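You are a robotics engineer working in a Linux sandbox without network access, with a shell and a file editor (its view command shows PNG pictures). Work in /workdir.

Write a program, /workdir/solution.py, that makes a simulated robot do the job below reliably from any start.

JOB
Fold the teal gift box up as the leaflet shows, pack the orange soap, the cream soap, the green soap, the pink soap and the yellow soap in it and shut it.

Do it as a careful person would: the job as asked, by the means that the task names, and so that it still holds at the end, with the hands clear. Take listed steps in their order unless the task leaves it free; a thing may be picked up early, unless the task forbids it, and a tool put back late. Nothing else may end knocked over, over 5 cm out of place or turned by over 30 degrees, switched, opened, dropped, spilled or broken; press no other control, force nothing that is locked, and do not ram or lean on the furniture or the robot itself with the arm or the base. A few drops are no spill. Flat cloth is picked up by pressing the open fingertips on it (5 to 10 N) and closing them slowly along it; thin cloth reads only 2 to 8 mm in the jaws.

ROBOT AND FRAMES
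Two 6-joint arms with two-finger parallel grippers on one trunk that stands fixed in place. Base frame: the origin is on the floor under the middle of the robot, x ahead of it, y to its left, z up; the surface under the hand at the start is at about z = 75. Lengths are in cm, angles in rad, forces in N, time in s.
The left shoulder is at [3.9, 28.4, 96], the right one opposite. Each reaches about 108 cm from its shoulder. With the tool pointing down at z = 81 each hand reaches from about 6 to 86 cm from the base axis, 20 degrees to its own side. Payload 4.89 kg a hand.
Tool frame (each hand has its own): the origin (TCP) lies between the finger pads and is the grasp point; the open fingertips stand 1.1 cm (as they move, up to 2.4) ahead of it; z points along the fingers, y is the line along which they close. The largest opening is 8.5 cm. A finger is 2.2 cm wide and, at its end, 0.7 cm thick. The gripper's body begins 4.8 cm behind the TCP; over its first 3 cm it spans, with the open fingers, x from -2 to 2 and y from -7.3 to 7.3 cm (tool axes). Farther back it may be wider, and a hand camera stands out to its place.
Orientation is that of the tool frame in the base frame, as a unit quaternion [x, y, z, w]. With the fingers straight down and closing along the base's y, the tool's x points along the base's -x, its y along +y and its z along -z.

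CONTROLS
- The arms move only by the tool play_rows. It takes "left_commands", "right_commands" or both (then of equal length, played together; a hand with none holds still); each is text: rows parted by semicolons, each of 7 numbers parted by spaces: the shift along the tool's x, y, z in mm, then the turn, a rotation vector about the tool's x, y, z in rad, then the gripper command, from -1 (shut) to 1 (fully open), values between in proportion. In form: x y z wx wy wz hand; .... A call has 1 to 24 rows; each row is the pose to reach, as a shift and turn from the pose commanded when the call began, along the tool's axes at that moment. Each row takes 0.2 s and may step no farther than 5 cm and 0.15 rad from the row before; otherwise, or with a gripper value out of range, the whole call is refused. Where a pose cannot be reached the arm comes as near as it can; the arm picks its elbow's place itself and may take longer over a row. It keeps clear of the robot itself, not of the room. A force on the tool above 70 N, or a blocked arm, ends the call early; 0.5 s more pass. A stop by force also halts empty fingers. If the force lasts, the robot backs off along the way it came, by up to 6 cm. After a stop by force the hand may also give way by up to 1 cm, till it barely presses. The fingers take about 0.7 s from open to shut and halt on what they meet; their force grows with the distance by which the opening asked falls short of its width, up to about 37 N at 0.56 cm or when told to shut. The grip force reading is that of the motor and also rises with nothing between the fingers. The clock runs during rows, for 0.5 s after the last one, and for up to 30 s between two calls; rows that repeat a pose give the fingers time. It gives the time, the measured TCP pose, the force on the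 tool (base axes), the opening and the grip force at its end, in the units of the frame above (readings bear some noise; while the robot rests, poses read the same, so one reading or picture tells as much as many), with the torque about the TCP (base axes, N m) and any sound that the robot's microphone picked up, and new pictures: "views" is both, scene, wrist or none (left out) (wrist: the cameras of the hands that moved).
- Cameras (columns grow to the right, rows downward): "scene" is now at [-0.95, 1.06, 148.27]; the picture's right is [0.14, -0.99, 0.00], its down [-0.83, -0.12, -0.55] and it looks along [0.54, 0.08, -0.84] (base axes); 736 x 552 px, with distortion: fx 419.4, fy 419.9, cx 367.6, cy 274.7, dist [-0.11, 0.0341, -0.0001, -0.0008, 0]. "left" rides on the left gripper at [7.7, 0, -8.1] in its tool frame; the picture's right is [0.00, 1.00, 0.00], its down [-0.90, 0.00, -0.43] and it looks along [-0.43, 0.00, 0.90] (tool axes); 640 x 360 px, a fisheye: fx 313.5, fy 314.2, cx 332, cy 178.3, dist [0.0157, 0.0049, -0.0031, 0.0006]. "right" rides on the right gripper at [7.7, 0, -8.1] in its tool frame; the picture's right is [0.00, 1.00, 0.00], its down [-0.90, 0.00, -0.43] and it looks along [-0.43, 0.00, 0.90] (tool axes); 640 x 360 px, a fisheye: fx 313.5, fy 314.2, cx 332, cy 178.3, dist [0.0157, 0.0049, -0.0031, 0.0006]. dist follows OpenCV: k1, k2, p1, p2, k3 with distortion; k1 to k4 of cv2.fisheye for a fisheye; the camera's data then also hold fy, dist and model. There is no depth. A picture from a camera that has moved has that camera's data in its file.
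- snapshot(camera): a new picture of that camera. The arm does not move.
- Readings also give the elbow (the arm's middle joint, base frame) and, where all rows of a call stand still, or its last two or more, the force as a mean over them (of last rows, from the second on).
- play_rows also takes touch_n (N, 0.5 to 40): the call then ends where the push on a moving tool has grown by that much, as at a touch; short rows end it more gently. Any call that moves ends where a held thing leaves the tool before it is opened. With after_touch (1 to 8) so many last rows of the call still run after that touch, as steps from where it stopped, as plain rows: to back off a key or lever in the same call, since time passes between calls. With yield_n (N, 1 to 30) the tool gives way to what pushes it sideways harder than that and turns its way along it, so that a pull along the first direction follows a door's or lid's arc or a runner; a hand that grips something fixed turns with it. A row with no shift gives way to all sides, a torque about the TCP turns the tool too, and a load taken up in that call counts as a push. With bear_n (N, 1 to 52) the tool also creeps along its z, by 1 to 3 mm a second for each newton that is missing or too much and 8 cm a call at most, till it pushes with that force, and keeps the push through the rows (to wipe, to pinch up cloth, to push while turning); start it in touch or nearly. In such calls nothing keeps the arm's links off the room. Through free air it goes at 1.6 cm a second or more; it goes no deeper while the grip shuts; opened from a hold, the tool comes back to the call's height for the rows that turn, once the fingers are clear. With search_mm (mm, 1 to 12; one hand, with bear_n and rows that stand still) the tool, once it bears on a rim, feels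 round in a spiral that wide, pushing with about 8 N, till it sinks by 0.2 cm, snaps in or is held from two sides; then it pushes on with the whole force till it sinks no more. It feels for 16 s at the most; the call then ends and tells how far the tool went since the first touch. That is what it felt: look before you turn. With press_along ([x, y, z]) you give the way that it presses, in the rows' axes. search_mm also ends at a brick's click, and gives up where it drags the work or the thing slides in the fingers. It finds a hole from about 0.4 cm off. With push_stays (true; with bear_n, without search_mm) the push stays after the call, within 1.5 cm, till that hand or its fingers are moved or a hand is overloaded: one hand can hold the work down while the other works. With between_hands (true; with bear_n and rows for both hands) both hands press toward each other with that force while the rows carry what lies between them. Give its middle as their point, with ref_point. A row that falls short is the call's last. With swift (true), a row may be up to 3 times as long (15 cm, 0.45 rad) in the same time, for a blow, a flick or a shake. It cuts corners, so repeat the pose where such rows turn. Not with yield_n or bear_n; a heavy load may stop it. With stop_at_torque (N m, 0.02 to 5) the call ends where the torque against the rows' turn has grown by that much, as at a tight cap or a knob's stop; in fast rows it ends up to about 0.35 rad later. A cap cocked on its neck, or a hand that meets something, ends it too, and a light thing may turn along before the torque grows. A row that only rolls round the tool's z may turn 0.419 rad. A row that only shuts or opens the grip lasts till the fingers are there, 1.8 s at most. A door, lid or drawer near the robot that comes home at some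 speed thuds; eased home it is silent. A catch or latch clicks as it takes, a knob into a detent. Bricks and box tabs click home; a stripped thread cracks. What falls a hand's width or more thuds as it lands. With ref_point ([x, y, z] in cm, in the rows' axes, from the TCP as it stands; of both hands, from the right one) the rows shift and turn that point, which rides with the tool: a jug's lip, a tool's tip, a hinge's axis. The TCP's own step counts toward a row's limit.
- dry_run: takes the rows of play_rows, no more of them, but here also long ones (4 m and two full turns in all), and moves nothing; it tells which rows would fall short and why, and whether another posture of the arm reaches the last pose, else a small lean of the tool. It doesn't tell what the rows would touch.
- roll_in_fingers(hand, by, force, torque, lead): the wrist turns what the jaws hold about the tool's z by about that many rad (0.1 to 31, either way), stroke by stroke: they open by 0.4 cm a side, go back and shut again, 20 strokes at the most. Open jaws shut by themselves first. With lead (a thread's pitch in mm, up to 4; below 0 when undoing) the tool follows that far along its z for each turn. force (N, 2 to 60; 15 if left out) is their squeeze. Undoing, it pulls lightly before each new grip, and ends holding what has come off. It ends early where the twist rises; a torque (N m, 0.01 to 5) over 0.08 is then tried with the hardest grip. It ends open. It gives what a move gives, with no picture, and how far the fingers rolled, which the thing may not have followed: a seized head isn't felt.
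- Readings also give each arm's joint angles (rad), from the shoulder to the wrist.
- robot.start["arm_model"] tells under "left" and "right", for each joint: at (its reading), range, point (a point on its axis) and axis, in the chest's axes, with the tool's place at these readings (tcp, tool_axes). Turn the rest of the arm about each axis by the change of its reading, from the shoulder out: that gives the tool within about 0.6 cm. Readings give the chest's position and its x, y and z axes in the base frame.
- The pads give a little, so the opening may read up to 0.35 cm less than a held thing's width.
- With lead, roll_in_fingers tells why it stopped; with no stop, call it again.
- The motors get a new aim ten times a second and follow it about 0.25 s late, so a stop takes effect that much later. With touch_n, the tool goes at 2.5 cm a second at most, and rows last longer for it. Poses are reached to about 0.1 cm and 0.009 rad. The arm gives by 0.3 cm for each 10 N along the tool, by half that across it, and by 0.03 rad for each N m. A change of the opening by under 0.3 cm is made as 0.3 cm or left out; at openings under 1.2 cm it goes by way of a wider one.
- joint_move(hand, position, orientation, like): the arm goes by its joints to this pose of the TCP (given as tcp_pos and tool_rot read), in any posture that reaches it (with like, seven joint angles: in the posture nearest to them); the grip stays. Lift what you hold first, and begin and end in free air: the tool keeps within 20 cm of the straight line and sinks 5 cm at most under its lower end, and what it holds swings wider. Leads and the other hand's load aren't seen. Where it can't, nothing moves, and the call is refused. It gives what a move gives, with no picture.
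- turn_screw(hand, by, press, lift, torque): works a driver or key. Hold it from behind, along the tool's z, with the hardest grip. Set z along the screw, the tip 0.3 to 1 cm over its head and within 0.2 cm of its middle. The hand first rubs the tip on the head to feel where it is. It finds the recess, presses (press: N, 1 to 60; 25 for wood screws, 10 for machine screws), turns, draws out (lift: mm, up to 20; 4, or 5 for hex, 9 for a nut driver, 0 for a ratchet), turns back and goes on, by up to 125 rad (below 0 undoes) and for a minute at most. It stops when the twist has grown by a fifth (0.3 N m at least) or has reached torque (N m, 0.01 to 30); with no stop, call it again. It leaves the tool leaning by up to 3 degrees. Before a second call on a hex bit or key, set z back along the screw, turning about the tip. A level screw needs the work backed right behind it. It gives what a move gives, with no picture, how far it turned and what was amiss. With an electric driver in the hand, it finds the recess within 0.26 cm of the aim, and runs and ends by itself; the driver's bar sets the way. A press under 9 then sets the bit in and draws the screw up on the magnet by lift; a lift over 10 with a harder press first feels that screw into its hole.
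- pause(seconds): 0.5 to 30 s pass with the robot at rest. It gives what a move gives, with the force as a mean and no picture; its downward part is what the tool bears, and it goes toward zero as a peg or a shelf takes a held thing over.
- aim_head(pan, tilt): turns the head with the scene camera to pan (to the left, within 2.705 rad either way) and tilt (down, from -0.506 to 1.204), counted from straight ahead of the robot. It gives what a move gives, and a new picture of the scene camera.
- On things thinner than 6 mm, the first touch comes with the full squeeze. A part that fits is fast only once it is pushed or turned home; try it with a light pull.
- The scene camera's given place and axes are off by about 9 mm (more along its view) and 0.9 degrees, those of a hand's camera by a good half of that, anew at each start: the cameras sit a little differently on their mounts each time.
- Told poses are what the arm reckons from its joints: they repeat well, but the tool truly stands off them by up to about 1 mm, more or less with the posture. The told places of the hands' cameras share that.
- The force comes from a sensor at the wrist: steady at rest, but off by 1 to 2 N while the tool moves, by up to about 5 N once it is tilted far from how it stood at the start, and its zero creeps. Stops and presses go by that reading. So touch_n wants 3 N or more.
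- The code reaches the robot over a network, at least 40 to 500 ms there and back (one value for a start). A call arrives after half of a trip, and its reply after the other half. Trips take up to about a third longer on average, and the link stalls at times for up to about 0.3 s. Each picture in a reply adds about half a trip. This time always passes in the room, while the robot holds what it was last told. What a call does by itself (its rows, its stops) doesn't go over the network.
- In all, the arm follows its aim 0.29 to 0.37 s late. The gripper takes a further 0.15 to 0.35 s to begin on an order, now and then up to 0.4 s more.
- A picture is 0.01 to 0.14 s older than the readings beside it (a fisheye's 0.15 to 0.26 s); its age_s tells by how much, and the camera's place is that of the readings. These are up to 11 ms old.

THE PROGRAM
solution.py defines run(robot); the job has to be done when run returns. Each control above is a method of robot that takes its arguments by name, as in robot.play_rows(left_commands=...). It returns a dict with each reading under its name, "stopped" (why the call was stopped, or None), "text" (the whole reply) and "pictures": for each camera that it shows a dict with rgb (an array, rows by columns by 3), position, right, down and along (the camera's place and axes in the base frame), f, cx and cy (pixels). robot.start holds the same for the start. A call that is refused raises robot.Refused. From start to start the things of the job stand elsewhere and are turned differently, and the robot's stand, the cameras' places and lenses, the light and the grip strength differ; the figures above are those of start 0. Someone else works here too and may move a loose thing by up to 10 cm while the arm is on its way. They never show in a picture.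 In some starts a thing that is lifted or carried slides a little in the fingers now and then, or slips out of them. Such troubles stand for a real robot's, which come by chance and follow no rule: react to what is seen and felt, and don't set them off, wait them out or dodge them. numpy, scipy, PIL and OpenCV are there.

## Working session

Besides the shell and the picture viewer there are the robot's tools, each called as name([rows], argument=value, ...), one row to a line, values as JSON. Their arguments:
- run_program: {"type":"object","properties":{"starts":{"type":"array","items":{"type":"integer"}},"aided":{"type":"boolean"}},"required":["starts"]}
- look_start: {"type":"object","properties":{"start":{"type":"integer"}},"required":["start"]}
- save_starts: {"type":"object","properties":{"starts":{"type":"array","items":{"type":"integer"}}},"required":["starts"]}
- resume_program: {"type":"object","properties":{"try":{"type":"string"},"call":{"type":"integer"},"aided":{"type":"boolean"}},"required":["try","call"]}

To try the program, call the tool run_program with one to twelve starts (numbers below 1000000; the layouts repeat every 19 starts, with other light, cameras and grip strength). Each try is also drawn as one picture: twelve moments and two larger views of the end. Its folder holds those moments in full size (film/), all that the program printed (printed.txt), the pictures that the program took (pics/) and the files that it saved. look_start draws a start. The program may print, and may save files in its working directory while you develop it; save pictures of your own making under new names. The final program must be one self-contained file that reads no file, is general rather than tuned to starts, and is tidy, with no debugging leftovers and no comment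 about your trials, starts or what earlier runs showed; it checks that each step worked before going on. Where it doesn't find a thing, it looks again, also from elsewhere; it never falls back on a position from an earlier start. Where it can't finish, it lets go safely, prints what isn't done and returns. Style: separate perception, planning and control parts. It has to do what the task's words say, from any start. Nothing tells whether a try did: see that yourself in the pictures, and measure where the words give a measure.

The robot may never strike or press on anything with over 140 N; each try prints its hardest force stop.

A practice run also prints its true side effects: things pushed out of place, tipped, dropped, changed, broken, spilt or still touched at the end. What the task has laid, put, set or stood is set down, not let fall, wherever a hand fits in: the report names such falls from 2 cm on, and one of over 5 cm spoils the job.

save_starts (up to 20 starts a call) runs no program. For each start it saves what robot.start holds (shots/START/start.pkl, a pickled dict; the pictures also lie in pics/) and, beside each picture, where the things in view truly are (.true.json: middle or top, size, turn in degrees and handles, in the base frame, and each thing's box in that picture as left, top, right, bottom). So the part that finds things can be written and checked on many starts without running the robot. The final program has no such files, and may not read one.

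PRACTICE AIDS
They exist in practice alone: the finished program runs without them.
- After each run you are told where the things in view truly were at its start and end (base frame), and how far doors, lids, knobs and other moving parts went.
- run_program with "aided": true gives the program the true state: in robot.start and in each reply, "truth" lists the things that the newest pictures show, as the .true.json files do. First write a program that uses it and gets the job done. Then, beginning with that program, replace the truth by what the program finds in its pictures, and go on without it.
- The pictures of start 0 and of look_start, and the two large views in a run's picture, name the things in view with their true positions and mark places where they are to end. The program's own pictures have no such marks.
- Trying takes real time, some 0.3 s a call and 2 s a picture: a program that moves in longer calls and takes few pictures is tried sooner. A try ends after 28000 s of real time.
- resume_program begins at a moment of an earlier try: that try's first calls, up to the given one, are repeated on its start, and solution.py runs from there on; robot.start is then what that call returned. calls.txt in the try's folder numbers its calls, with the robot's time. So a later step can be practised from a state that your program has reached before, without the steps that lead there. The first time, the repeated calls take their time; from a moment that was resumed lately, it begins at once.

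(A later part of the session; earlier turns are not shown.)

```bash
cd /workdir; sed -n 340,660p src/f_job.py
```

```text
    def raise_back(self):
        """Fold the back wall up, and lay the lid down again for the work on its wings and flap."""
        side = self.lid_worker()
        self.make_room(back_stage(side), wing_stage(-1), wing_stage(1))
        rest = tip_pose((side * 9, 20, 24), side * U, gap=4.5)
        self.travel(side, rest)
        self.hold(-side, -side * 3, 0, (-side, -0.3, 0), 22, -3 * V)
        self.look(side)
        if self.angle('back wall') < 20:
            self.unsettle(('back wall', 0, 70), ('lid', 0, 30), ('flap', 0, 60))
            self.lift_edge(side, FLAPS[side])
            self.go(side, FLAPS[side].wedge(), 0.7)
            self.go(side, [BACKS[side].at_face(a, np.interp(a, [2, 12], [23.2, 22])) for a in np.arange(2, 96, 4)], 1.5)
            self.go(side, BACKS[side].arc(94, 30, 22) + [BACKS[side].at_face(30, 28)], 2.5)
            self.travel(side, rest, 24)
            self.look(side)
        if self.angle('back wall') < 20:
            raise Failure('the back wall does not stay up')
        self.unsettle(('back wall', 0, 50), ('lid', -10, 20), ('flap', 0, 60))
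        self.go(side, [holding(side * 3, 16, side * U, 20, 18), holding(side * 3, 16, side * U, 20, 10)])
        self.go(side, [holding(side * 3, 22, side * U, 20, 1.2)] * 2, 1.5)
        self.press(side, holding(side * 3, 22, side * U, 20, CARD - 1.3), (0, 0, 0))
        self.hands.wait(5)
        self.go(side, [holding(side * 3, 20, side * U, 20, 7)], 1.0)
        self.travel(side, resting(side, 14))
        self.travel(-side, resting(-side, 8))
        self.look(side)

    def hold_lid(self, side, u, v, away, lean, push):
        """Press the lid flat; the tray may then tip up a little by the back wall's spring."""
        self.hold(side, u, v, away, lean, push)
        self.assume(lid=0.0, floor=0.1, back_wall=0.1)
        self.unsettle(('floor', 'back wall', 0.1, 30))
        self.look(-side)

    def release_lid(self, side, v):
        self.unsettle(('back wall', 0.1, 45))
        self.assume(floor=0.0, lid=0.1)
        self.hands.go(side, [shifted(self.hands.aim[side], Z * 7)], 1.0)
        self.travel(side, resting(side, v))
        self.look(side)

    def fold_wings(self):
        for side in HANDS:
            name = HANDS[side] + ' wing'
            if self.angle(name) < 34:
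                self.make_room(wing_stage(side), wing_stage(1), back_stage(self.lid_worker()))
                self.travel(side, resting(side, 20))
                self.hold_lid(-side, -side * 3, 22, -side * U, 20, -side * 5 * U)
                self.fold(side, [(name, 0, 100)], WINGS[side], resting(side, 20), 100, 0.5, 42)
                self.release_lid(-side, 14)

    def fold_flap(self):
        side = self.lid_worker()
        self.make_room(back_stage(side))
        rest = tip_pose((side * 7, 28, 15), side * U, gap=4.5)
        self.travel(side, rest)
        self.hold_lid(-side, -side * 4, 20, -side * U - V, 25, -5 * V)
        self.fold(side, [('flap', 0, 115)], FLAPS[side], rest, 150, 6, 71)
        self.release_lid(-side, 4)

    def stand_lid(self):
        """Raise the back wall again and break the crease of the lid."""
        side = self.lid_worker()
        self.travel(-side, on_front_wall(-side, -7.9, 10))
        self.look(-side)
        self.stand_on_wall(-side)
        self.unsettle(('back wall', 10, 75), ('lid', 0.1, 45))
        path = tilting_lid(side, max(3.0, self.angle('back wall') - 4), 112)
        self.travel(side, shifted(path[0], V * 2.5), 18)
        self.go(side, path + path[-1:] * 8, 1.5)
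        self.go(side, tilting_lid(side, 34, 112)[::-1], 2.0)
        self.go(side, [shifted(self.pose(side), V * 2 + Z * 10)])
        self.travel(side, resting(side, 6, 24), 26)
        self.travel(-side, resting(-side, -2, 18))
        self.look(side, -side)
        if self.angle('back wall') < 28:
            raise Failure('the back wall does not stay up')


class Packer(Bench):
    """Takes the soaps to the box with the right hand."""
    CARRY = 6.4

    def __init__(self, robot):
        super().__init__(robot)
        self.packed = {}

    def in_box(self, soap):
        u, v, _ = self.eyes.place.local(soap.place.origin)
        return abs(u) < 12 and abs(v) < 10

    def blocks(self, colour):
        """What the fingers have to keep clear of."""
        place = self.eyes.place
        walls = [(Place(*place.points((*middle, 0))[:2], place.yaw, place.z), size) for middle, size in TRAY_WALLS]
        return walls + [(soap.place, soap.size) for other, soap in self.soaps.items() if other != colour]

    def cross(self, goal, height):
        """Travel round the raised lid."""
        place = self.eyes.place
        start, end = place.local(self.hands.aim[1].p), place.local(goal.p)
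        if (start[0] < 19) != (end[0] < 19) and max(start[1], end[1]) > 0:
            via = place.points((21, min(start[1], end[1], 0), 0)) * (1, 1, 0) + Z * max(place.z + height, min(self.hands.aim[1].p[2], goal.p[2]))
            self.hands.travel(1, (goal if end[0] < 19 else self.hands.aim[1])._replace(p=via, gap=goal.gap), via[2])
        self.hands.travel(1, goal, place.z + height)

    def sight(self, colour, camera='right'):
        """The soap in a new picture, or None; the other soaps in view are noted too."""
        view, z = self.eyes.view(camera), self.eyes.place.z
        for other, known in self.soaps.items():
            fits = find_soap(view, other, known.place.z, slack=0.1) if other != colour else []
            if fits and np.linalg.norm(fits[0].place.origin - known.place.origin) < 14:
                self.soaps[other] = fits[0]
        fits = [fit for fit in find_soap(view, colour, z + 0.4, STANCES, 0.3 if camera == 'right' else 0.05)
                if self.table.support(fit.place.origin) > -2]
        if fits and colour in self.soaps:
            fits = [fit for fit in fits if np.linalg.norm(fit.place.origin - self.soaps[colour].place.origin) < 45]
        return fits[0] if fits else None

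    def search(self, colour):
        """Look for a soap from higher up, and from elsewhere."""
        place = self.eyes.place
        board = np.median([soap.place.origin for soap in self.soaps.values()], axis=0)
        last = self.soaps[colour].place.origin if colour in self.soaps else board
        for point in (last, place.points((2, 0, 0)), place.points((22, 0, 0)), board):
            self.cross(tip_pose((point[0] - 3, point[1], place.z + 26), -U, gap=8.0), 26)
            if soap := self.sight(colour):
                return soap
        self.park(1)
        if soap := self.sight(colour, 'scene'):
            return soap
        raise Failure(f'the {colour} soap is not in sight')

    def approach(self, colour):
        """Bring the open hand over the soap, till two looks agree on where it lies.  Gives the grip and its spot."""
        soap = self.soaps.get(colour) or self.search(colour)
        free = [spot for spot in SPOTS if spot not in self.packed.values()]
        for looks in range(8):
            self.soaps[colour] = soap
            grip, spot = choose_grip(soap, free, self.blocks(colour), self.hands.arms[1], self.table)
            self.cross(grip.pose(6.0 if self.in_box(soap) else 4.5, 1.6), 8 if looks else 11)
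            seen = self.sight(colour)
            if seen and np.linalg.norm((seen.place.origin - soap.place.origin)[:2]) < 0.3 and (seen.size == soap.size).all():
                self.soaps[colour] = seen
                return Grip(seen, grip.heading + round((soap.place.yaw - seen.place.yaw) / 180) * 180), spot
            soap = seen or self.search(colour)
        raise Failure(f'the {colour} soap does not keep still')

    def pick(self, grip):
        wider = 1.6 if grip.room(self.blocks(None)) > 0 or not self.in_box(grip.soap) else 1.0
        self.hands.go(1, [grip.pose(grip.soap.size[2] - grip.depth + 0.8, wider)], 2.0)
        higher = 0.0
        if self.hands.touches(1, [grip.pose(0, wider)], 6):
            higher = self.hands.aim[1].p[2] - grip.pose(0, wider).p[2] + 0.4
            if higher > 1.2:
                raise Failure('something is in the way of the fingers')
        self.hands.go(1, [grip.pose(higher, -0.4)])
        if abs(self.hands.measured(1).gap - grip.width + 0.05) > 0.25:
            self.hands.go(1, [grip.pose(higher, wider)])
            raise Failure('missed the soap')
        self.hands.go(1, [shifted(self.hands.aim[1], Z * (self.eyes.place.z + self.CARRY - grip.soap.place.z))], 1.5)

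    def holds(self, grip):
        return self.hands.measured(1).gap > grip.width - 0.3

    def set_down(self, grip, by):
        """Lower the soap till it touches, within 1.5 cm of the given way down, and let go."""
        self.hands.go(1, [shifted(self.hands.aim[1], -Z * max(0, by - 1.5))], 1.5)
        self.hands.touches(1, [shifted(self.hands.aim[1], -Z * 2.5)], 3.5, 0.3)
        opened = shifted(self.hands.aim[1], Z * 0.1)._replace(gap=grip.width + 0.8)
        self.hands.go(1, [opened] * 6)
        self.hands.go(1, [shifted(opened, Z * 8)], 2.0)

    def put(self, colour, grip, spot):
        """Carry the soap to its spot, see how it sits in the fingers, and set it down there."""
        place = self.eyes.place
        pose = tip_pose((spot.x, spot.y, self.CARRY + grip.depth), -V, gap=grip.width)._replace(gap=grip.width - 0.4)
        self.cross(place.pose(pose), self.CARRY)
        fits = find_soap(self.eyes.view('right'), colour, place.z + self.CARRY, slack=0.3)
        if not self.holds(grip):
            raise Failure(f'the {colour} soap slipped out')
        bottom = self.CARRY
        if fits:
            _, v, bottom = place.local(fits[0].place.origin)
            if abs(v - spot.y) > 0.3:
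                self.go(1, [shifted(pose, V * np.clip(spot.y - v, -2.5, 2.5))], 1.0)
        self.set_down(grip, min(bottom, self.CARRY) - CARD)

    def lay_flat(self, colour, grip, home):
        """Set a soap that stood on a narrow face down at a slant, so that it lies back on its broad face."""
        pose = tip_pose(home + Z * (self.CARRY + grip.depth), -U, gap=grip.width)._replace(gap=grip.width - 0.4)
        self.cross(pose, self.CARRY)
        self.hands.go(1, [pose._replace(R=turn(V, 45) @ pose.R)])
        self.set_down(grip, self.CARRY - 1)
        self.soaps[colour] = Soap(Place(*home[:2], 0, home[2]), SOAP, 0.0)

    def pack(self, colour):
        """Pack one soap; one that slips or lands badly is taken up again."""
        home = self.soaps[colour].place.origin if colour in self.soaps else None
        for _ in range(6):
            grip, spot = self.approach(colour)
            flat = grip.soap.size[2] == SOAP[2]
            if not flat:
                grip = min((Grip(grip.soap, h) for h in (90, -90)),
                           key=lambda g: abs(self.hands.arms[1].roll(*g.pose()[:2])))
            try:
                self.pick(grip)
                if not flat:
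                    self.lay_flat(colour, grip, grip.soap.place.origin if home is None else home)
                    continue
                self.put(colour, grip, spot)
            except Failure as failure:
                print('Trying again:', failure)
                if self.holds(grip) and self.hands.aim[1].gap < grip.width:
                    self.set_down(grip, 0)
                self.hands.travel(1, shifted(self.hands.aim[1], Z * 8)._replace(gap=8.0), 0)
                self.soaps[colour] = self.sight(colour) or self.search(colour)
                continue
            if self.lies_in(colour, spot):
                self.packed[colour] = spot
                return
        raise Failure(f'the {colour} soap is not in the box')

    def lies_in(self, colour, spot):
        """Look whether the soap lies flat in its spot."""
        place = self.eyes.place
        self.travel(1, tip_pose((spot.x / 2 + 2, -3, 14), -V, gap=7.5))
        self.look(1)
        self.soaps[colour] = Soap(Place(*place.points(spot.origin)[:2], place.yaw + spot.yaw, place.z + CARD), SOAP, 0.0)
        soap = self.soaps[colour] = self.sight(colour) or self.search(colour)
        u, v, z = self.eyes.place.local(soap.place.origin)
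        return soap.size[2] == SOAP[2] and z < 1.2 and abs(u - spot.x) < 1.0 and abs(v - spot.y) < 1.1

    def pack_soaps(self):
        if not self.packed:
            self.make_room(SHUT_STAGE)
        self.clear_hand(-1)
        for colour in SOAP_COLOURS:
            if colour not in self.packed:
                self.pack(colour)


class Job(Folder, Packer):
    """Shuts the box, and strings the steps together."""

    def at_corners(self, steps):
        self.hands.follow({s: [self.eyes.place.pose(at_corner(s, *step)) for step in steps] for s in HANDS})

    def tuck_wings(self):
        """Raise the lid, squeeze its wings in and lower it till they stand within the sides."""
        start = min(55, self.angle('back wall') + self.angle('lid'))
        self.go(1, [tip_pose((21, 0, 18), -V, gap=4.5), tip_pose((20, 22, 17), -V, gap=4.5),
                    at_corner(1, start, 0, 5, 1), at_corner(1, start, 0, 4)])
        self.go(1, [at_corner(1, a, 0) for a in np.linspace(start, 90, 9)], 2.0)
        self.go(-1, [BESIDE_LID, at_corner(-1, 90, 0, 3, 5), at_corner(-1, 90, 0, 2),
                     at_corner(-1, 90, 0)])
        self.at_corners([(a, 0) for a in range(93, 121, 3)])
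        self.at_corners([(120 + fold / 25, fold) for fold in range(5, 96, 5)])
        self.at_corners([(a, 95) for a in np.linspace(126, 155, 14)])
        self.hands.wait(2)
        self.at_corners([(155, fold) for fold in range(90, -1, -5)])
        self.go(-1, [at_corner(-1, 155, 0, 1), at_corner(-1, 155, 0, 2, 4), tip_pose((-12, -12, 17), -V, gap=5),
                     on_front_wall(-1, -12, 12), on_front_wall(-1, -12, 12)], 3.0)

    def tuck_flap(self):
        """The left fingers guide the flap behind the front wall while the right hand presses the lid home."""
        self.go(-1, [on_front_wall(-1, -11, 6)])
        self.stand_on_wall(-1)
        self.go(1, [at_corner(1, a, 0) for a in np.linspace(157, 169, 12)])
        self.go(-1, [on_front_wall(-1, v, z) for v, z in ((-8.5, 5.6), (-10, 7), (-12, 12))], 1.0)
        self.go(1, [at_corner(1, a, 0) for a in np.linspace(171, 185, 14)])
        self.hands.wait(14)
        self.go(1, [at_corner(1, 185, 0, 0, 2)], 0.5)

    def shut(self):
        self.travel(-1, resting(-1, -2, 20), 20)
        self.travel(1, resting(1, -2, 20), 20)
        self.unsettle(('back wall', 10, 75), ('lid', 0.1, 45))
        self.look(-1, 1)
        self.unsettle(('back wall', 10, 92), ('lid', 0.1, 96))
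        self.tuck_wings()
        self.assume(back_wall=88.0, left_wing=88.0, right_wing=88.0)
        self.unsettle(('lid', 20, 90))
        self.look(-1)
        self.tuck_flap()
        self.travel(1, resting(1, -6, 16), 16)
        self.travel(-1, resting(-1, -10, 16), 16)
        self.assume(back_wall=90.0, flap=90.0)
        self.unsettle(('lid', 20, 96), ('left wing', 30, 92), ('right wing', 30, 92), ('flap', 30, 92))
        self.look(-1, 1)
        if self.angle('lid') + self.angle('back wall') < 175:
            raise Failure('the lid is not shut')

    def work(self):
        steps = [('find the box and the soaps', self.survey), ('fold the sides', self.fold_sides),
                 ('turn the ears in', self.fold_ears), ('lock the front wall', self.roll_front),
                 ('raise the back wall', self.raise_back), ('fold the wings', self.fold_wings),
                 ('fold the flap', self.fold_flap), ('stand the lid up', self.stand_lid),
                 ('pack the soaps', self.pack_soaps), ('shut the lid', self.shut)]
        for done, (_, step) in enumerate(steps):
            try:
                self.persist(step)
            except Failure as failure:
                print(f'Stopped, as {failure}. Not done:', ', '.join(what for what, _ in steps[done:]))
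                return
        print('The box is folded, packed and shut.')


def run(robot):
    Job(robot).work()
```

```bash
cd /workdir; cat src/b_perception.py src/c_things.py
```

```text
# ======================================================================================================
# Perception
# ======================================================================================================

Sighting = namedtuple('Sighting', 'place angles doubt support')


def sample(image, pixels, outside=0.0):
    shape = pixels.shape[:-1]
    values = ndimage.map_coordinates(image, [pixels[..., 1].ravel(), pixels[..., 0].ravel()], order=1, cval=outside)
    return values.reshape(shape)


def morph(mask, operation, size):
    kernel = cv2.getStructuringElement(cv2.MORPH_ELLIPSE, (size, size))
    return cv2.morphologyEx(mask.astype(np.uint8), operation, kernel) > 0


def convex(mask):
    hull = cv2.convexHull(np.argwhere(mask)[:, ::-1].astype(np.int32))
    return cv2.fillConvexPoly(np.zeros(mask.shape, np.uint8), hull, 1) > 0


def signed_distance(mask):
    """Distance from the mask's border in cells, negative within it."""
    outer, inner = (cv2.distanceTransform(m.astype(np.uint8), cv2.DIST_L2, cv2.DIST_MASK_PRECISE) for m in (~mask, mask))
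    return np.minimum(outer, 1e3) - inner


class View:
    """One picture with its camera.  `mount` is the camera's error: a shift and a turn in its own axes."""

    def __init__(self, camera, picture, mount):
        self.camera, self.data, self.mount = camera, picture, mount
        self.told_origin = np.asarray(picture['position'], float)
        self.told_axes = np.column_stack([picture[key] for key in ('right', 'down', 'along')])
        self.rgb = cv2.GaussianBlur(np.asarray(picture['rgb'], np.float32), (0, 0), 0.7) + 4
        red, green, blue = np.moveaxis(self.rgb, -1, 0)
        self.red, self.blue, self.light = np.log(red / green), np.log(blue / green), self.rgb.mean(axis=-1)
        self.warmth = red - green
        self.teal = (self.red < -0.36) & (self.blue > -0.3) & (self.blue < 0.12)
        self.wood = (self.red > 0.08) & (self.red < 0.42) & (self.blue < -0.22) & (self.blue > -0.8)
        grey = (self.red > -0.36) & (self.red - self.blue < 0.33)
        self.foreign = morph(morph(grey, cv2.MORPH_OPEN, 5), cv2.MORPH_DILATE, 5).astype(np.float32)
        self.card = self.teal.astype(np.float32) - morph(self.wood, cv2.MORPH_OPEN, 3)

    @property
    def origin(self):
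        return self.told_origin + self.told_axes @ self.mount[:3]

    @property
    def axes(self):
        return self.told_axes @ Rotation.from_rotvec(self.mount[3:]).as_matrix()

    def project(self, points):
        x, y, z = np.moveaxis((points - self.origin) @ self.axes, -1, 0)
        k = self.data['dist']
        if self.data['model'] == 'fisheye':
            r = np.hypot(x, y) + 1e-9
            angle = np.arctan2(r, z)
            a2 = np.minimum(angle, 1.5) ** 2
            scale = angle * (1 + a2 * (k[0] + a2 * (k[1] + a2 * (k[2] + a2 * k[3])))) / r
            u, v = x * scale, y * scale
        else:
            x, y = x / np.maximum(z, 1e-3), y / np.maximum(z, 1e-3)
            r2 = np.minimum(x * x + y * y, 2.0)
            scale = 1 + r2 * (k[0] + r2 * (k[1] + r2 * k[4]))
            u = x * scale + 2 * k[2] * x * y + k[3] * (r2 + 2 * x * x)
            v = y * scale + 2 * k[3] * x * y + k[2] * (r2 + 2 * y * y)
        return np.stack([self.data['cx'] + self.data['f'] * u, self.data['cy'] + self.data['fy'] * v], axis=-1)

    def shows(self, pixels, border=4):
        height, width = self.light.shape
        x, y = pixels[..., 0], pixels[..., 1]
        return (x > border) & (x < width - 1 - border) & (y > border) & (y < height - 1 - border)


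class Grid:
    """Square cells over the table's plane; the first index runs along x, the second along y."""
    CELL = 0.5
    XS, YS = np.arange(5, 110, CELL), np.arange(-75, 85, CELL)

    @classmethod
    def points(cls, z):
        x, y = np.meshgrid(cls.XS, cls.YS, indexing='ij')
        return np.stack([x, y, np.full_like(x, z)], axis=-1)

    @classmethod
    def read(cls, image, x, y):
        i = np.clip(np.rint((x - cls.XS[0]) / cls.CELL).astype(int), 0, len(cls.XS) - 1)
        j = np.clip(np.rint((y - cls.YS[0]) / cls.CELL).astype(int), 0, len(cls.YS) - 1)
        return image[i, j]


# ---- the box ------------------------------------------------------------------------------------------

def first_hit(eye, targets, angles):
    """How far along the way from the eye to each target (1 = at it) a panel is first met."""
    nearest = np.full(len(targets), np.inf)
    for panel, (R, t) in zip(PANELS.values(), panel_frames(angles).values()):
        start, way = (eye - t) @ R, (targets - eye) @ R
        share = (HALF - start[2]) / np.where(abs(way[:, 2]) < 1e-9, 1e-9, way[:, 2])
        hit = (share > 0) & inside(panel.outline, start + way * share[:, None], 0.02)
        nearest = np.where(hit, np.minimum(nearest, share), nearest)
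    return nearest


class Edges:
    """The edges of the box that a view should show as a border of teal.

    A cut edge that faces the camera shows the card's brown core, so it has a second border where card lies behind it.
    """

    def __init__(self, view, place, angles, panels=None):
        self.view = view
        eye = place.local(view.origin)
        chosen = np.flatnonzero(np.isin(FINE_RIM.owner, [list(PANELS).index(name) for name in panels or PANELS]))
        index = np.concatenate([chosen, chosen[FINE_RIM.cut[chosen]]])
        near, cut = np.arange(len(index)) < len(chosen), FINE_RIM.cut[index]
        points, along, normal = (a[index] for a in FINE_RIM.folded(angles))
        sight = unit(eye - points)
        facing = np.sum(normal * sight, axis=1)
        core = cut & (np.sum(np.cross(along, normal) * sight, axis=1) > 0.5)
        side = np.where((facing > 0) == near, 1, -1)[:, None]
        points = points + side * HALF * normal
        outward = unit(np.cross(along, sight)) * side
        distance = np.linalg.norm(eye - points, axis=1)
        at, within, beyond = ((first_hit(eye, points + k * outward, angles) - 1) * distance for k in (0, -0.25, 0.35))
        pixels = view.project(place.points(points))
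        keep = near & (abs(facing) > 0.12) & (cut | np.isinf(beyond)) | core & np.isfinite(within) & (near | (within > 0.8))
        keep &= (at > -0.1) & view.shows(pixels) & (sample(view.foreign, pixels, 1.0) < 0.5)
        self.index, self.offset = index[keep], side[keep] * HALF
        self.pixels = pixels[keep]
        tangent = unit(view.project(place.points(points + 0.05 * along))[keep] - self.pixels)
        across = view.project(place.points(points + 0.05 * outward))[keep] - self.pixels
        self.normal = np.stack([-tangent[:, 1], tangent[:, 0]], axis=1)
        self.normal *= np.sign(np.sum(self.normal * across, axis=1))[:, None]
        self.scale = np.linalg.norm(across, axis=1) / 0.05

    def profile(self, image, steps, outside=0.0):
        return sample(image, self.pixels[:, None] + steps[None, :, None] * self.normal[:, None], outside)

    def strength(self, reach):
        """For steps across each edge, how clearly teal gives way to a warm colour there."""
        limit = np.maximum(reach * self.scale, 2.0)
        steps = np.arange(-math.ceil(limit.max(initial=2.0)), math.ceil(limit.max(initial=2.0)) + 0.1, 0.5)
        rise = self.profile(self.view.warmth, steps + 1) - self.profile(self.view.warmth, steps - 1)
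        rise /= self.profile(self.view.light, steps - 1.5, 255.0) + 10
        valid = (self.profile(self.view.red, steps - 2) < -0.33) & (self.profile(self.view.blue, steps - 2) > -0.3)
        valid &= (self.profile(self.view.foreign, steps, 1.0) < 0.5) & (abs(steps) <= limit[:, None])
        return steps, rise, valid, limit

    def search(self, reach):
        """Find the edges within reach; keep those that were found.  Gives the share found."""
        steps, rise, valid, limit = self.strength(reach)
        peak = valid & (rise > 0.2) & (rise >= np.roll(rise, 1, axis=1)) & (rise > np.roll(rise, -1, axis=1))
        peak[:, [0, -1]] = False
        merit = peak * np.minimum(rise, 0.5) * (1 - 0.6 * abs(steps) / limit[:, None])
        found = np.flatnonzero(merit.max(axis=1, initial=0) > 0)
        best = merit[found].argmax(axis=1)
        before, at, after = (rise[found, best + k] for k in (-1, 0, 1))
        shift = steps[best] + 0.25 * (before - after) / (before - 2 * at + after)
        self.expected = len(self.index)
        self.index, self.offset, self.normal, self.scale = (
            a[found] for a in (self.index, self.offset, self.normal, self.scale))
        self.pixels = self.pixels[found] + shift[:, None] * self.normal

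    def misfit(self, place, folded):
        points = folded[0][self.index] + self.offset * folded[2][self.index]
        miss = np.sum((self.view.project(place.points(points)) - self.pixels) * self.normal, axis=1)
        return miss / np.hypot(0.4, 0.05 * self.scale)

    def evidence(self, reach):
        """Positive for edges that are where they should be, negative where the card is missing."""
        _, rise, valid, _ = self.strength(reach)
        seen = np.clip((rise * valid).max(axis=1, initial=0) / 0.4, 0, 1)
        within = sample(self.view.card, self.pixels - self.normal * (0.35 * self.scale[:, None] + 1))
        return np.sum(seen ** 2 - 0.2 + np.minimum(within, 0))


def hanging_from(name):
    """A panel and all panels that it carries."""
    family = [name]
    for other, panel in PANELS.items():
        if panel.parent in family:
            family.append(other)
    return family


def scan_angle(views, place, angles, names, low, high):
    """The angle, between low and high and the same for the named creases, that the pictures bear out best."""
    family = hanging_from(names[0])
    corners = np.vstack([PANELS[name].outline for name in family]) - PANELS[names[0]].hinge
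    options = np.arange(low, high + 0.1, max(1.0, math.degrees(0.3 / np.max(corners @ PANELS[names[0]].out))))
    trials = [{**angles, **dict.fromkeys(names, float(a))} for a in options]
    return max(trials, key=lambda trial: sum(Edges(view, place, trial, family).evidence(0.2) for view in views))


def fit_box(views, place, angles, reaches=(1.0, 0.5, 0.25), calibrate=(), slack=4.0):
    """Fit the box's place and the angles of its folded creases to the edges in the views.

    The mounts of the cameras named in `calibrate` are fitted too, and are changed in place.
    """
    names = [name for name in PANELS if angles[name]]
    mounts = [next(view.mount for view in views if view.camera == camera) for camera in calibrate]
    state = np.concatenate([[place.x, place.y, place.yaw], [angles[name] for name in names], *mounts])
    prior = np.concatenate([state[:3 + len(names)], np.zeros(6 * len(mounts))])
    spread = np.concatenate([[1.0, 1.0, 3.0], [slack] * len(names), *[[0.5] * 3 + [0.009] * 3 for _ in mounts]])

    def unpack(state):
        for k, mount in enumerate(mounts):
            mount[:] = state[3 + len(names) + 6 * k:][:6]
        return Place(*state[:3], place.z), {**angles, **dict(zip(names, state[3:]))}

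    def misfit(state, edges):
        where, folds = unpack(state)
        folded = FINE_RIM.folded(folds)
        return np.concatenate([e.misfit(where, folded) for e in edges])

    for reach in reaches:
        edges = [Edges(view, *unpack(state)) for view in views]
        for e in edges:
            e.search(reach)
        for _ in range(3):
            miss = misfit(state, edges)
            slopes = np.column_stack([(misfit(state + step, edges) - miss) / 0.01 for step in np.diag(spread * 0.01)])
            weight = 0.2 / (1 + (miss / (6 * reach)) ** 2) ** 2
            normal = slopes.T @ (slopes * weight[:, None]) + np.eye(len(state))
            state = state - spread * np.linalg.solve(normal, slopes.T @ (miss * weight) + (state - prior) / spread)
    good = np.sum(abs(misfit(state, edges)) < 2.5)
    doubt = dict(zip(['x', 'y', 'yaw', *names], spread * np.sqrt(np.diag(np.linalg.inv(normal)))))
    return Sighting(*unpack(state), doubt, good / max(sum(e.expected for e in edges), 60))


def search_box(view, z, angles):
    """Where the box, folded by the given angles, covers the most teal in the view; None if it is not there."""
    cells = Grid.points(z)
    labels, count = ndimage.label(morph(sample(view.card, view.project(cells)) > 0.5, cv2.MORPH_CLOSE, 5))
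    points, along, normal = COARSE_RIM.folded(angles)
    points = points + 0.7 * np.cross(normal, along)
    shifts = np.array([(x, y, 0) for x in range(-8, 9) for y in range(-8, 9)], float)
    best, best_score = None, 0.4
    for label in np.flatnonzero(np.bincount(labels.ravel())[1:] * Grid.CELL ** 2 > 150) + 1:
        middle = cells[labels == label].mean(axis=0)
        for yaw in range(-180, 180, 4):
            turned = points @ turn(Z, yaw).T
            lifted = (middle - view.origin) * turned[:, 2].mean() / (z - view.origin[2])
            origins = middle - (turned.mean(axis=0) - lifted) * (1, 1, 0) + shifts
            card = sample(view.card, view.project(origins[:, None] + turned))
            scores = np.mean(card + np.minimum(card, 0), axis=1)
            if scores.max() > best_score:
                best_score, best = scores.max(), Place(*origins[scores.argmax(), :2], yaw, z)
    return best


# ---- the soaps ----------------------------------------------------------------------------------------

Soap = namedtuple('Soap', 'place size misfit')

# A soap's length, width and height as it lies on each of its faces.
STANCES = (SOAP, SOAP[[0, 2, 1]], SOAP[[1, 2, 0]])

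# Ranges of log(red / green) and log(blue / green), in the order of packing.
SOAP_COLOURS = {
    'orange': ((0.4, 1.4), (-3.0, -0.45)),
    'cream': ((-0.02, 0.15), (-0.32, -0.09)),
    'green': ((-1.4, -0.22), (-3.0, -0.42)),
    'pink': ((0.28, 1.2), (-0.1, 0.45)),
    'yellow': ((0.03, 0.38), (-3.5, -0.95)),
}


def cuboid_edges():
    """Points on the edges of a unit cube that stands on the origin, with the two faces that meet there."""
    points, faces = [], []
    for a, b, c in ((U, V, Z), (V, Z, U), (Z, U, V)):
        for i in (-1, 1):
            for j in (-1, 1):
                for k in np.linspace(-0.36, 0.36, 7):
                    points.append((i * a + j * b + Z) / 2 + k * c)
                    faces.append((i * a, j * b))
    return np.array(points), np.array(faces)


CUBE_POINTS, CUBE_FACES = cuboid_edges()


def fit_soap(view, blob, middle, size, z, slack):
    """Fit the outline of a block of the given size, resting at about height z, to a blob of the picture."""
    depth = cv2.GaussianBlur(signed_distance(blob), (0, 0), 1.0)
    dark = morph(view.light < 0.25 * np.median(view.light[blob]) + 16, cv2.MORPH_OPEN, 7)
    clear = 1 - morph(dark, cv2.MORPH_DILATE, 9).astype(np.float32)
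    scale = view.data['f'] / np.linalg.norm(middle - view.origin)

    def outline(state):
        sight = Place(*state[:4]).local(view.origin) - CUBE_POINTS * size
        return np.prod(np.einsum('nij,nj->ni', CUBE_FACES, sight), axis=1) < 0

    def misfit(state, chosen):
        pixels = view.project(Place(*state[:4]).points(CUBE_POINTS[chosen] * size))
        return (sample(depth, pixels) - state[4]) / scale, sample(clear, pixels) * view.shows(pixels)

    best = None
    for yaw in (0, 45, 90, 135):
        state = np.array([middle[0], middle[1], yaw, z, 0.0])
        spread = np.array([2.0, 2.0, 30.0, slack, 1.0])
        for tolerance in (1.0, 1.0, 0.6, 0.6, 0.4, 0.3, 0.2, 0.2, 0.2):
            chosen = outline(state)
            miss, seen = misfit(state, chosen)
            slopes = np.column_stack([(misfit(state + d, chosen)[0] - miss) / 0.02 for d in np.diag(spread * 0.02)])
            weight = 30 * seen / (1 + (miss / tolerance) ** 2) ** 2
            pull = np.array([0, 0, 0, state[3] - z, state[4]]) / spread
            state = state - spread * np.linalg.solve(slopes.T @ (slopes * weight[:, None]) + np.eye(5),
                                                     slopes.T @ (miss * weight) + pull)
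        miss, seen = misfit(state, outline(state))
        cost = np.sum(seen * np.minimum(abs(miss), 0.6)) / max(seen.sum(), 1)
        if seen.mean() > 0.45 and (best is None or cost < best.misfit):
            best = Soap(Place(*state[:4]), size, cost)
    return best


def find_soap(view, colour, z, sizes=(SOAP,), slack=0.4):
    """All blocks of that colour in the view, the best fitting first."""
    (red_low, red_high), (blue_low, blue_high) = SOAP_COLOURS[colour]
    mask = (view.red > red_low) & (view.red < red_high) & (view.blue > blue_low) & (view.blue < blue_high)
    if colour == 'cream':
        mask &= view.light > 0.62 * np.median(view.light[view.wood]) if view.wood.any() else view.light > 70
    grain = 5 if view.camera == 'scene' else 7
    mask = morph(mask, cv2.MORPH_OPEN, grain if colour == 'cream' else 3)
    labels, _ = ndimage.label(morph(mask, cv2.MORPH_CLOSE, grain))
    cells = Grid.points(z + SOAP[2] / 2)
    covers = ndimage.map_coordinates(labels, np.moveaxis(view.project(cells)[..., ::-1], -1, 0), order=0)
    shares = np.bincount(covers.ravel()) * Grid.CELL ** 2 / (SOAP[0] * SOAP[1])
    fits = [fit_soap(view, convex(labels == label), cells[covers == label].mean(axis=0), size, z, slack)
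            for label in np.flatnonzero((shares > 0.35) & (shares < 2.4)) for size in sizes]
    return sorted((fit for fit in fits if fit and fit.misfit < 0.3), key=lambda fit: fit.misfit)


def find_soaps(view, z):
    """The five soaps as one group: of each colour the block that is nearest to the others."""
    found = {colour: find_soap(view, colour, z, slack=0.05) for colour in SOAP_COLOURS}
    firsts = [fits[0].place.origin for fits in found.values() if fits]
    if not firsts:
        return {}
    middle = np.median(firsts, axis=0)
    nearest = {colour: min(fits, key=lambda fit: np.linalg.norm(fit.place.origin - middle))
               for colour, fits in found.items() if fits}
    return {colour: fit for colour, fit in nearest.items() if np.linalg.norm(fit.place.origin - middle) < 30}


# ---- the table ----------------------------------------------------------------------------------------

class Table:
    """Where the table's top is, and how far each point is from the low and the tall things on it."""
    LOW, TALL = 3.0, 27.0

    def __init__(self, view, blank, soaps, arms):
        """`arms` are the balls that cover the robot's own arms, which hide a part of the table."""
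        cells = Grid.points(blank.z)
        pixels = view.project(cells)
        local = blank.local(cells).reshape(-1, 3)
        under = np.any([inside(panel.outline, local, -1.0) for panel in PANELS.values()], axis=0)
        under = under.reshape(cells.shape[:2])
        wood = morph(sample(view.wood.astype(np.float32), pixels) > 0.4, cv2.MORPH_OPEN, 5)
        labels, _ = ndimage.label(morph(wood | under, cv2.MORPH_CLOSE, 5))
        bare = labels == np.bincount(labels[under]).argmax()
        light = sample(view.light, pixels)
        lit = light > 0.68 * np.median(light[bare & wood & ~under])
        labels, _ = ndimage.label(morph(bare & wood & lit, cv2.MORPH_OPEN, 7))
        top = convex(np.isin(labels, np.flatnonzero(np.bincount(labels.ravel()) * Grid.CELL ** 2 > 150)[1:]))
        rays = unit(cells - view.origin)
        hidden = ~view.shows(pixels)
        for centre, radius in arms:
            hidden |= np.linalg.norm(np.cross(rays, centre - view.origin), axis=-1) < radius + 2.5
        before = np.cumsum(top, axis=0) == 0
        before[np.flatnonzero(top.any(axis=1))[0] + round(4 / Grid.CELL):, ~top.any(axis=0)] = False
        taken = ~(bare | before | hidden | morph(~top, cv2.MORPH_DILATE, 5) & morph(before, cv2.MORPH_DILATE, 9))
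        (x, y), (length, width), yaw = cv2.minAreaRect(np.float32([soap.place.origin[:2] for soap in soaps]))
        board = np.all(abs(Place(x, y, yaw, 0).local(cells)[..., :2]) < (length / 2 + 7.5, width / 2 + 7.5), axis=-1)
        self.z = blank.z
        self.low = signed_distance(morph(taken & board, cv2.MORPH_DILATE, 3)) * Grid.CELL
        self.tall = signed_distance(morph(taken & ~board, cv2.MORPH_OPEN, 9)) * Grid.CELL
        self.edge = signed_distance(~top) * Grid.CELL - 0.5

    def clearance(self, points):
        x, y, height = points[..., 0], points[..., 1], points[..., 2] - self.z
        gaps = []
        for image, top in ((self.low, self.LOW), (self.tall, self.TALL)):
            aside, above = Grid.read(image, x, y), height - top
            gaps.append(np.where(above > 0, np.hypot(np.maximum(aside, 0), above), np.maximum(aside, above)))
        return np.minimum(*gaps)

    def support(self, points):
        return Grid.read(self.edge, points[..., 0], points[..., 1])


class Eyes:
    """Takes pictures and keeps track of the box."""

    def __init__(self, robot):
        self.robot = robot
        self.mounts = {camera: np.zeros(6) for camera in ('scene', 'left', 'right')}
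        self.place, self.angles = None, dict(FLAT)

    def view(self, camera):
        """A new picture.  Pictures are older than their readings, so the arms get time to settle first."""
        time.sleep(0.45)
        return View(camera, self.robot.snapshot(camera=camera)['pictures'][camera], self.mounts[camera])

    def find_blank(self):
        for pan, tilt in ((0.2, 1.0), (0.6, 1.0), (-0.3, 1.0), (0.2, 0.7), (1.0, 0.9), (-0.8, 0.9)):
            self.robot.aim_head(pan=pan, tilt=tilt)
            view = self.view('scene')
            place = search_box(view, TABLE_HEIGHT, FLAT)
            if place:
                self.place = fit_box([view], place, FLAT, (2, 1, 0.5)).place
                return
        raise Failure('the flat box is not in sight')

    def calibrate(self, views):
        """Learn how the cameras sit on their mounts from views of the flat blank; False if they disagree."""
        cameras = sorted({view.camera for view in views})
        start = fit_box([view for view in views if view.camera != 'scene'], self.place, FLAT, (3, 2)).place
        seen = fit_box(views, start, FLAT, (2.5, 2, 1.5, 1, 0.6, 0.4, 0.25, 0.25), calibrate=cameras)
        self.place = seen.place
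        return all(fit_box([view], seen.place, FLAT, (0.25,)).place.apart(seen.place) < 0.5 for view in views)

    def look(self, cameras, *scans, reach=1.0):
        """Update the box's place and angles.  Each scan names creases and the range to try for them."""
        views = [self.view(camera) for camera in cameras]
        seen = self.follow(views, self.place, scans, reach)
        if seen.support < 0.3:
            scene = self.view('scene')
            place = search_box(scene, self.place.z, seen.angles)
            if place:
                seen = max(seen, self.follow(views + [scene], place, scans, 2.5), key=lambda s: s.support)
        if seen.support < 0.2:
            raise Failure('lost sight of the box')
        self.place, self.angles = seen.place, seen.angles
        return seen

    def follow(self, views, place, scans, reach):
        angles = self.angles
        if scans or reach > 1:
            place = fit_box(views, place, angles, (reach, 0.7 * reach, 0.5), slack=0.5).place
        for *names, low, high in scans:
            angles = scan_angle(views, place, angles, names, low, high)
        return fit_box(views, place, angles, (0.4, 0.25) if scans or reach > 1 else (1.0, 0.5, 0.25))
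```

```bash
cd /workdir; cat dev/shim.py dev/lk.py dev/lg.py dev/build.py; cat dev/rs.sh dev/replay.py
```

```text
"""Development wrapper: logs each step and compares what is seen with the truth."""
import sys, time, traceback; sys.path.insert(0,'/workdir/dev')
import sol, numpy as np, pickle
from sol import *
from replay import Rec
NAMES={'lid flap':'flap','left lid wing':'left wing','right lid wing':'right wing'}
SH={'floor':'FL','left side':'LS','right side':'RS','left front ear':'LF','left back ear':'LB','right front ear':'RF','right back ear':'RB','front wall':'FW','wall top':'WT','inner wall':'IW','back wall':'BW','lid':'LID','flap':'FLAP','left wing':'LW','right wing':'RW'}
def truth_of(replies):
    place=None; ang={}; soaps={}
    for r in replies:
        for t in (r.get('truth') or []) if isinstance(r,dict) else []:
            n=t['name']
            if n=='teal gift box': place=Place(t['centre'][0],t['centre'][1],t['yaw'],75.); ang['floor']=t['tilt']
            elif n.startswith('teal') and 'now' in t: ang[NAMES.get(n[14:],n[14:])]=t['now']
            elif n.endswith('soap'): soaps[n[:-5]]=t
    return place,ang,soaps
def install(R,out,stop=None,override=False):
    def P(*a): out.append('[%d] '%len(R.log)+' '.join(map(str,a)))
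    look0=Eyes.look; state={'ang':{}}
    def look(self,cams,*scans,**kw):
        n=len(R.log); rec=dict(call=n,cams=cams,scans=scans,kw=kw,place=(self.place.x,self.place.y,self.place.yaw,self.place.z),angles=dict(self.angles),mounts={k:v.copy() for k,v in self.mounts.items()})
        R.looks.append(rec)
        try: seen=look0(self,cams,*scans,**kw)
        except Failure: P('look FAILED'); raise
        tp,ta,_=truth_of([r for _,_,r in R.log[n:]]); p=self.place
        txt='  look sup %.2f'%seen.support
        if tp:
            e=tp.local(p.origin); txt+=' err %.2f %.2f %.1f'%(e[0],e[1],wrap(p.yaw-tp.yaw))
            for k,a in ta.items():
                if abs(a-state['ang'].get(k,0))>2.5 or abs(a-self.angles[k])>4: txt+=' %s=%.0f(%.0f)'%(SH[k],a,self.angles[k]); state['ang'][k]=a
        else:
            txt+=' at %.1f %.1f %.1f'%(p.x,p.y,p.yaw)
            for k,a in self.angles.items():
                if abs(a-state['ang'].get(k,0))>2.5: txt+=' %s=%.0f'%(SH[k],a); state['ang'][k]=a
        P(txt); return seen
    Eyes.look=look
    cal0=Eyes.calibrate
    def cal(self,views):
        ok=cal0(self,views); tp,_,_=truth_of([r for _,_,r in R.log[-30:]]); p=self.place
        P('calib',ok,'z %.2f'%p.z,'at %.1f %.1f %.1f'%(p.x,p.y,p.yaw),*(['err %.2f %.2f %.2f'%(p.x-tp.x,p.y-tp.y,wrap(p.yaw-tp.yaw))] if tp else [])); return ok
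    Eyes.calibrate=cal
    play0=Hands.play
    def play(self,paths,touch=None):
        try: play0(self,paths,touch)
        except Failure as e:
            P('  STOP',str(e)[:80],*[str(v)[:110] for k,v in self.reply.items() if 'out of reach' in k]); raise
        finally:
            if self.reply.get('heard'): P('  heard',self.reply['heard'])
    Hands.play=play
    def traced(cls,name):
        f=getattr(cls,name)
        def g(self,*a,**k):
            if name==stop: raise SystemExit
            if name in('slide','drag'): P(' ',name,*a[:-1],*['(%.0f %.0f %.0f)'%(p.x,p.y,p.yaw) for p in(self.eyes.place,a[-1])])
            else: P(name,*[x for x in a if isinstance(x,(int,str))],'t=%.0f'%self.hands.reply['time'])
            return f(self,*a,**k)
        setattr(cls,name,g)
    for n in('fold_side','fold_ear','roll_front','raise_back','fold_wings','fold_flap','stand_lid','pack','shut','slide','drag','lay_flat','search'): traced(Job,n)
    sol.print=lambda *a: P('!!',*a)
    fs0=sol.find_soap
    def fs(view,colour,z,*a,**k):
        fits=fs0(view,colour,z,*a,**k)
        if k.get('slack')==0.1 or view.camera=='scene': return fits
        t=truth_of([R.log[-1][2]])[2].get(colour); txt='  soap %s'%colour
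        if fits:
            f=fits[0]; c=f.place.origin+Z*f.size[2]/2; txt+=' n%d h%.1f fit %.2f'%(len(fits),f.size[2],f.misfit)
            txt+=' err %.2f %.2f %.2f %.0f'%(*(c-t['centre']),wrap(f.place.yaw-t['yaw'],180)) if t else ' at %.1f %.1f %.1f %.0f'%(*c,f.place.yaw)
        else: txt+=' NONE'
        if t: txt+=' true %s %s tilt %s'%(t['centre'],t['yaw'],t.get('tilt'))
        P(txt); return fits
    sol.find_soap=fs
    return P
def main(robot,stop=None,show=25):
    R=Rec(robot); R.looks=[]; out=[]; install(R,out,stop); t=time.time()
    try: sol.run(R)
    except SystemExit: pass
    except Exception: out.append(traceback.format_exc()[-900:])
    finally:
        open('trace.txt','w').write('\n'.join(out)+'\n')
        print('\n'.join(out[-show:]) if show else '','\nreal %.0f s'%(time.time()-t),time.strftime('%H:%M:%S'),{k:round(v) for k,v in R.spent.items()}); R.save()
"""Replays a logged look: lk.py run call [overlay]"""
from vis import *
import shim
def load(run):
    return pickle.load(open(glob.glob(f'/workdir/runs/{run}*')[0]+'/log.pkl','rb'))
def truth_at(d,n,m):
    """truth accumulated up to call m"""
    ang=dict(FLAT); tp=None
    for name,k,r in d['log'][:m]:
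        p,a,_=shim.truth_of([r])
        if p: tp=p
        ang.update(a)
    return tp,ang
def views_of(d,L):
    n=L['call']; vs=[]
    for name,k,r in d['log'][n:n+len(L['cams'])]:
        c=k['camera']; vs.append(View(c,r['pictures'][c],L['mounts'][c].copy()))
    return vs
def err(tp,p):
    e=tp.local(p.origin); return '%.2f %.2f %.1f'%(e[0],e[1],wrap(p.yaw-tp.yaw))
if __name__=='__main__':
    d=load(sys.argv[1]); L=min(d['looks'],key=lambda L:abs(L['call']+len(L['cams'])-int(sys.argv[2])))
    vs=views_of(d,L); tp,ta=truth_at(d,L['call'],L['call']+len(vs))
    E=Eyes(None); E.place=Place(*L['place']); E.angles=L['angles']
    s=E.follow(vs,E.place,L['scans'],L['kw'].get('reach',1.0))
    print('both',err(tp,s.place),'%.2f'%s.support,{k:(round(a),round(ta[k])) for k,a in s.angles.items() if a or abs(ta[k])>2})
    for v in vs:
        q=E.follow([v],E.place,L['scans'],L['kw'].get('reach',1.0)); print(v.camera,err(tp,q.place),'%.2f'%q.support,{k:(round(a),round(ta[k])) for k,a in q.angles.items() if a},np.round(v.mount,3))
    sheet([overlay(v,s.place,s.angles,1.5) for v in vs]+([overlay(v,Place(tp.x,tp.y,tp.yaw,s.place.z),ta,1.5) for v in vs] if len(sys.argv)>3 else []),2)
import pickle,sys,numpy as np
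d=pickle.load(open(f'/workdir/runs/{sys.argv[1]}/log.pkl','rb')); a,b=int(sys.argv[2]),int(sys.argv[3])
for i,(n,k,r) in enumerate(d['log'][a-1:b],a):
    if n=='snapshot' or not isinstance(r,dict): print(i,n,k); continue
    hs=[h for h in('left','right') if h+'_commands' in k]
    print(i,n[:4],'t%.1f'%r['time'],*['%s[%d] %s w%.2f'%(h[0],k[h+'_commands'].count(';')+1,r[h+'_tcp_pos'],r[h+'_opening']) for h in hs],'FL',r['left_ft_force'],'FR',r['right_ft_force'],(r['stopped'] or '')[:60],r.get('heard') or '')
import glob,sys
def source(): return ''.join(open(f).read() for f in sorted(glob.glob('/workdir/src/[a-z]_*.py')))
open('/workdir/dev/sol.py','w').write(source())
if 'final' in sys.argv: open('/workdir/solution.py','w').write(source())
#!/bin/bash
echo "{\"try\":\"runs/$1\",\"call\":$2}" > /workdir/dev/resume.json
"""Development only: records replies, and feeds them back when a try is resumed."""
import time, sys, pickle, os, json, atexit
class Rec:
    def __init__(s,robot):
        s._r=robot; s.Refused=robot.Refused; s.log=[]; s.spent={}; s.pre=[]; s.start=robot.start
        if robot.start.get('time',1)!=0.0 and os.path.exists('/workdir/dev/resume.json'):
            j=json.load(open('/workdir/dev/resume.json'))
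            d=pickle.load(open('/workdir/'+j['try']+'/log.pkl','rb'))
            s.start=d['start']; s.pre=d['log'][:j['call']]; s.out=sys.stdout; sys.stdout=open(os.devnull,'w')
    def replaying(s): return len(s.log)<len(s.pre)
    def save(s): pickle.dump({'start':s.start,'log':s.log,'looks':getattr(s,'looks',[])},open('log.pkl','wb'))
    def __getattr__(s,name):
        def call(**kw):
            i=len(s.log)
            if i<len(s.pre):
                n,k,r=s.pre[i]
                if n!=name or k!=kw: print(file=s.out,end=' ');s.out.write('!! differs %d '%(i+1)) and 0 and print('!! replay differs at call',i+1,name,n)
                if i+1==len(s.pre): sys.stdout=s.out; print('==== resumed after call',i+1)
            else:
                t=time.time()
                try: r=getattr(s._r,name)(**kw); s.spent[name]=s.spent.get(name,0)+time.time()-t
                except s.Refused as e: r=('refused',str(e))
            s.log.append((name,kw,r))
            if isinstance(r,tuple): raise s.Refused(r[1])
            return r
        return call
```

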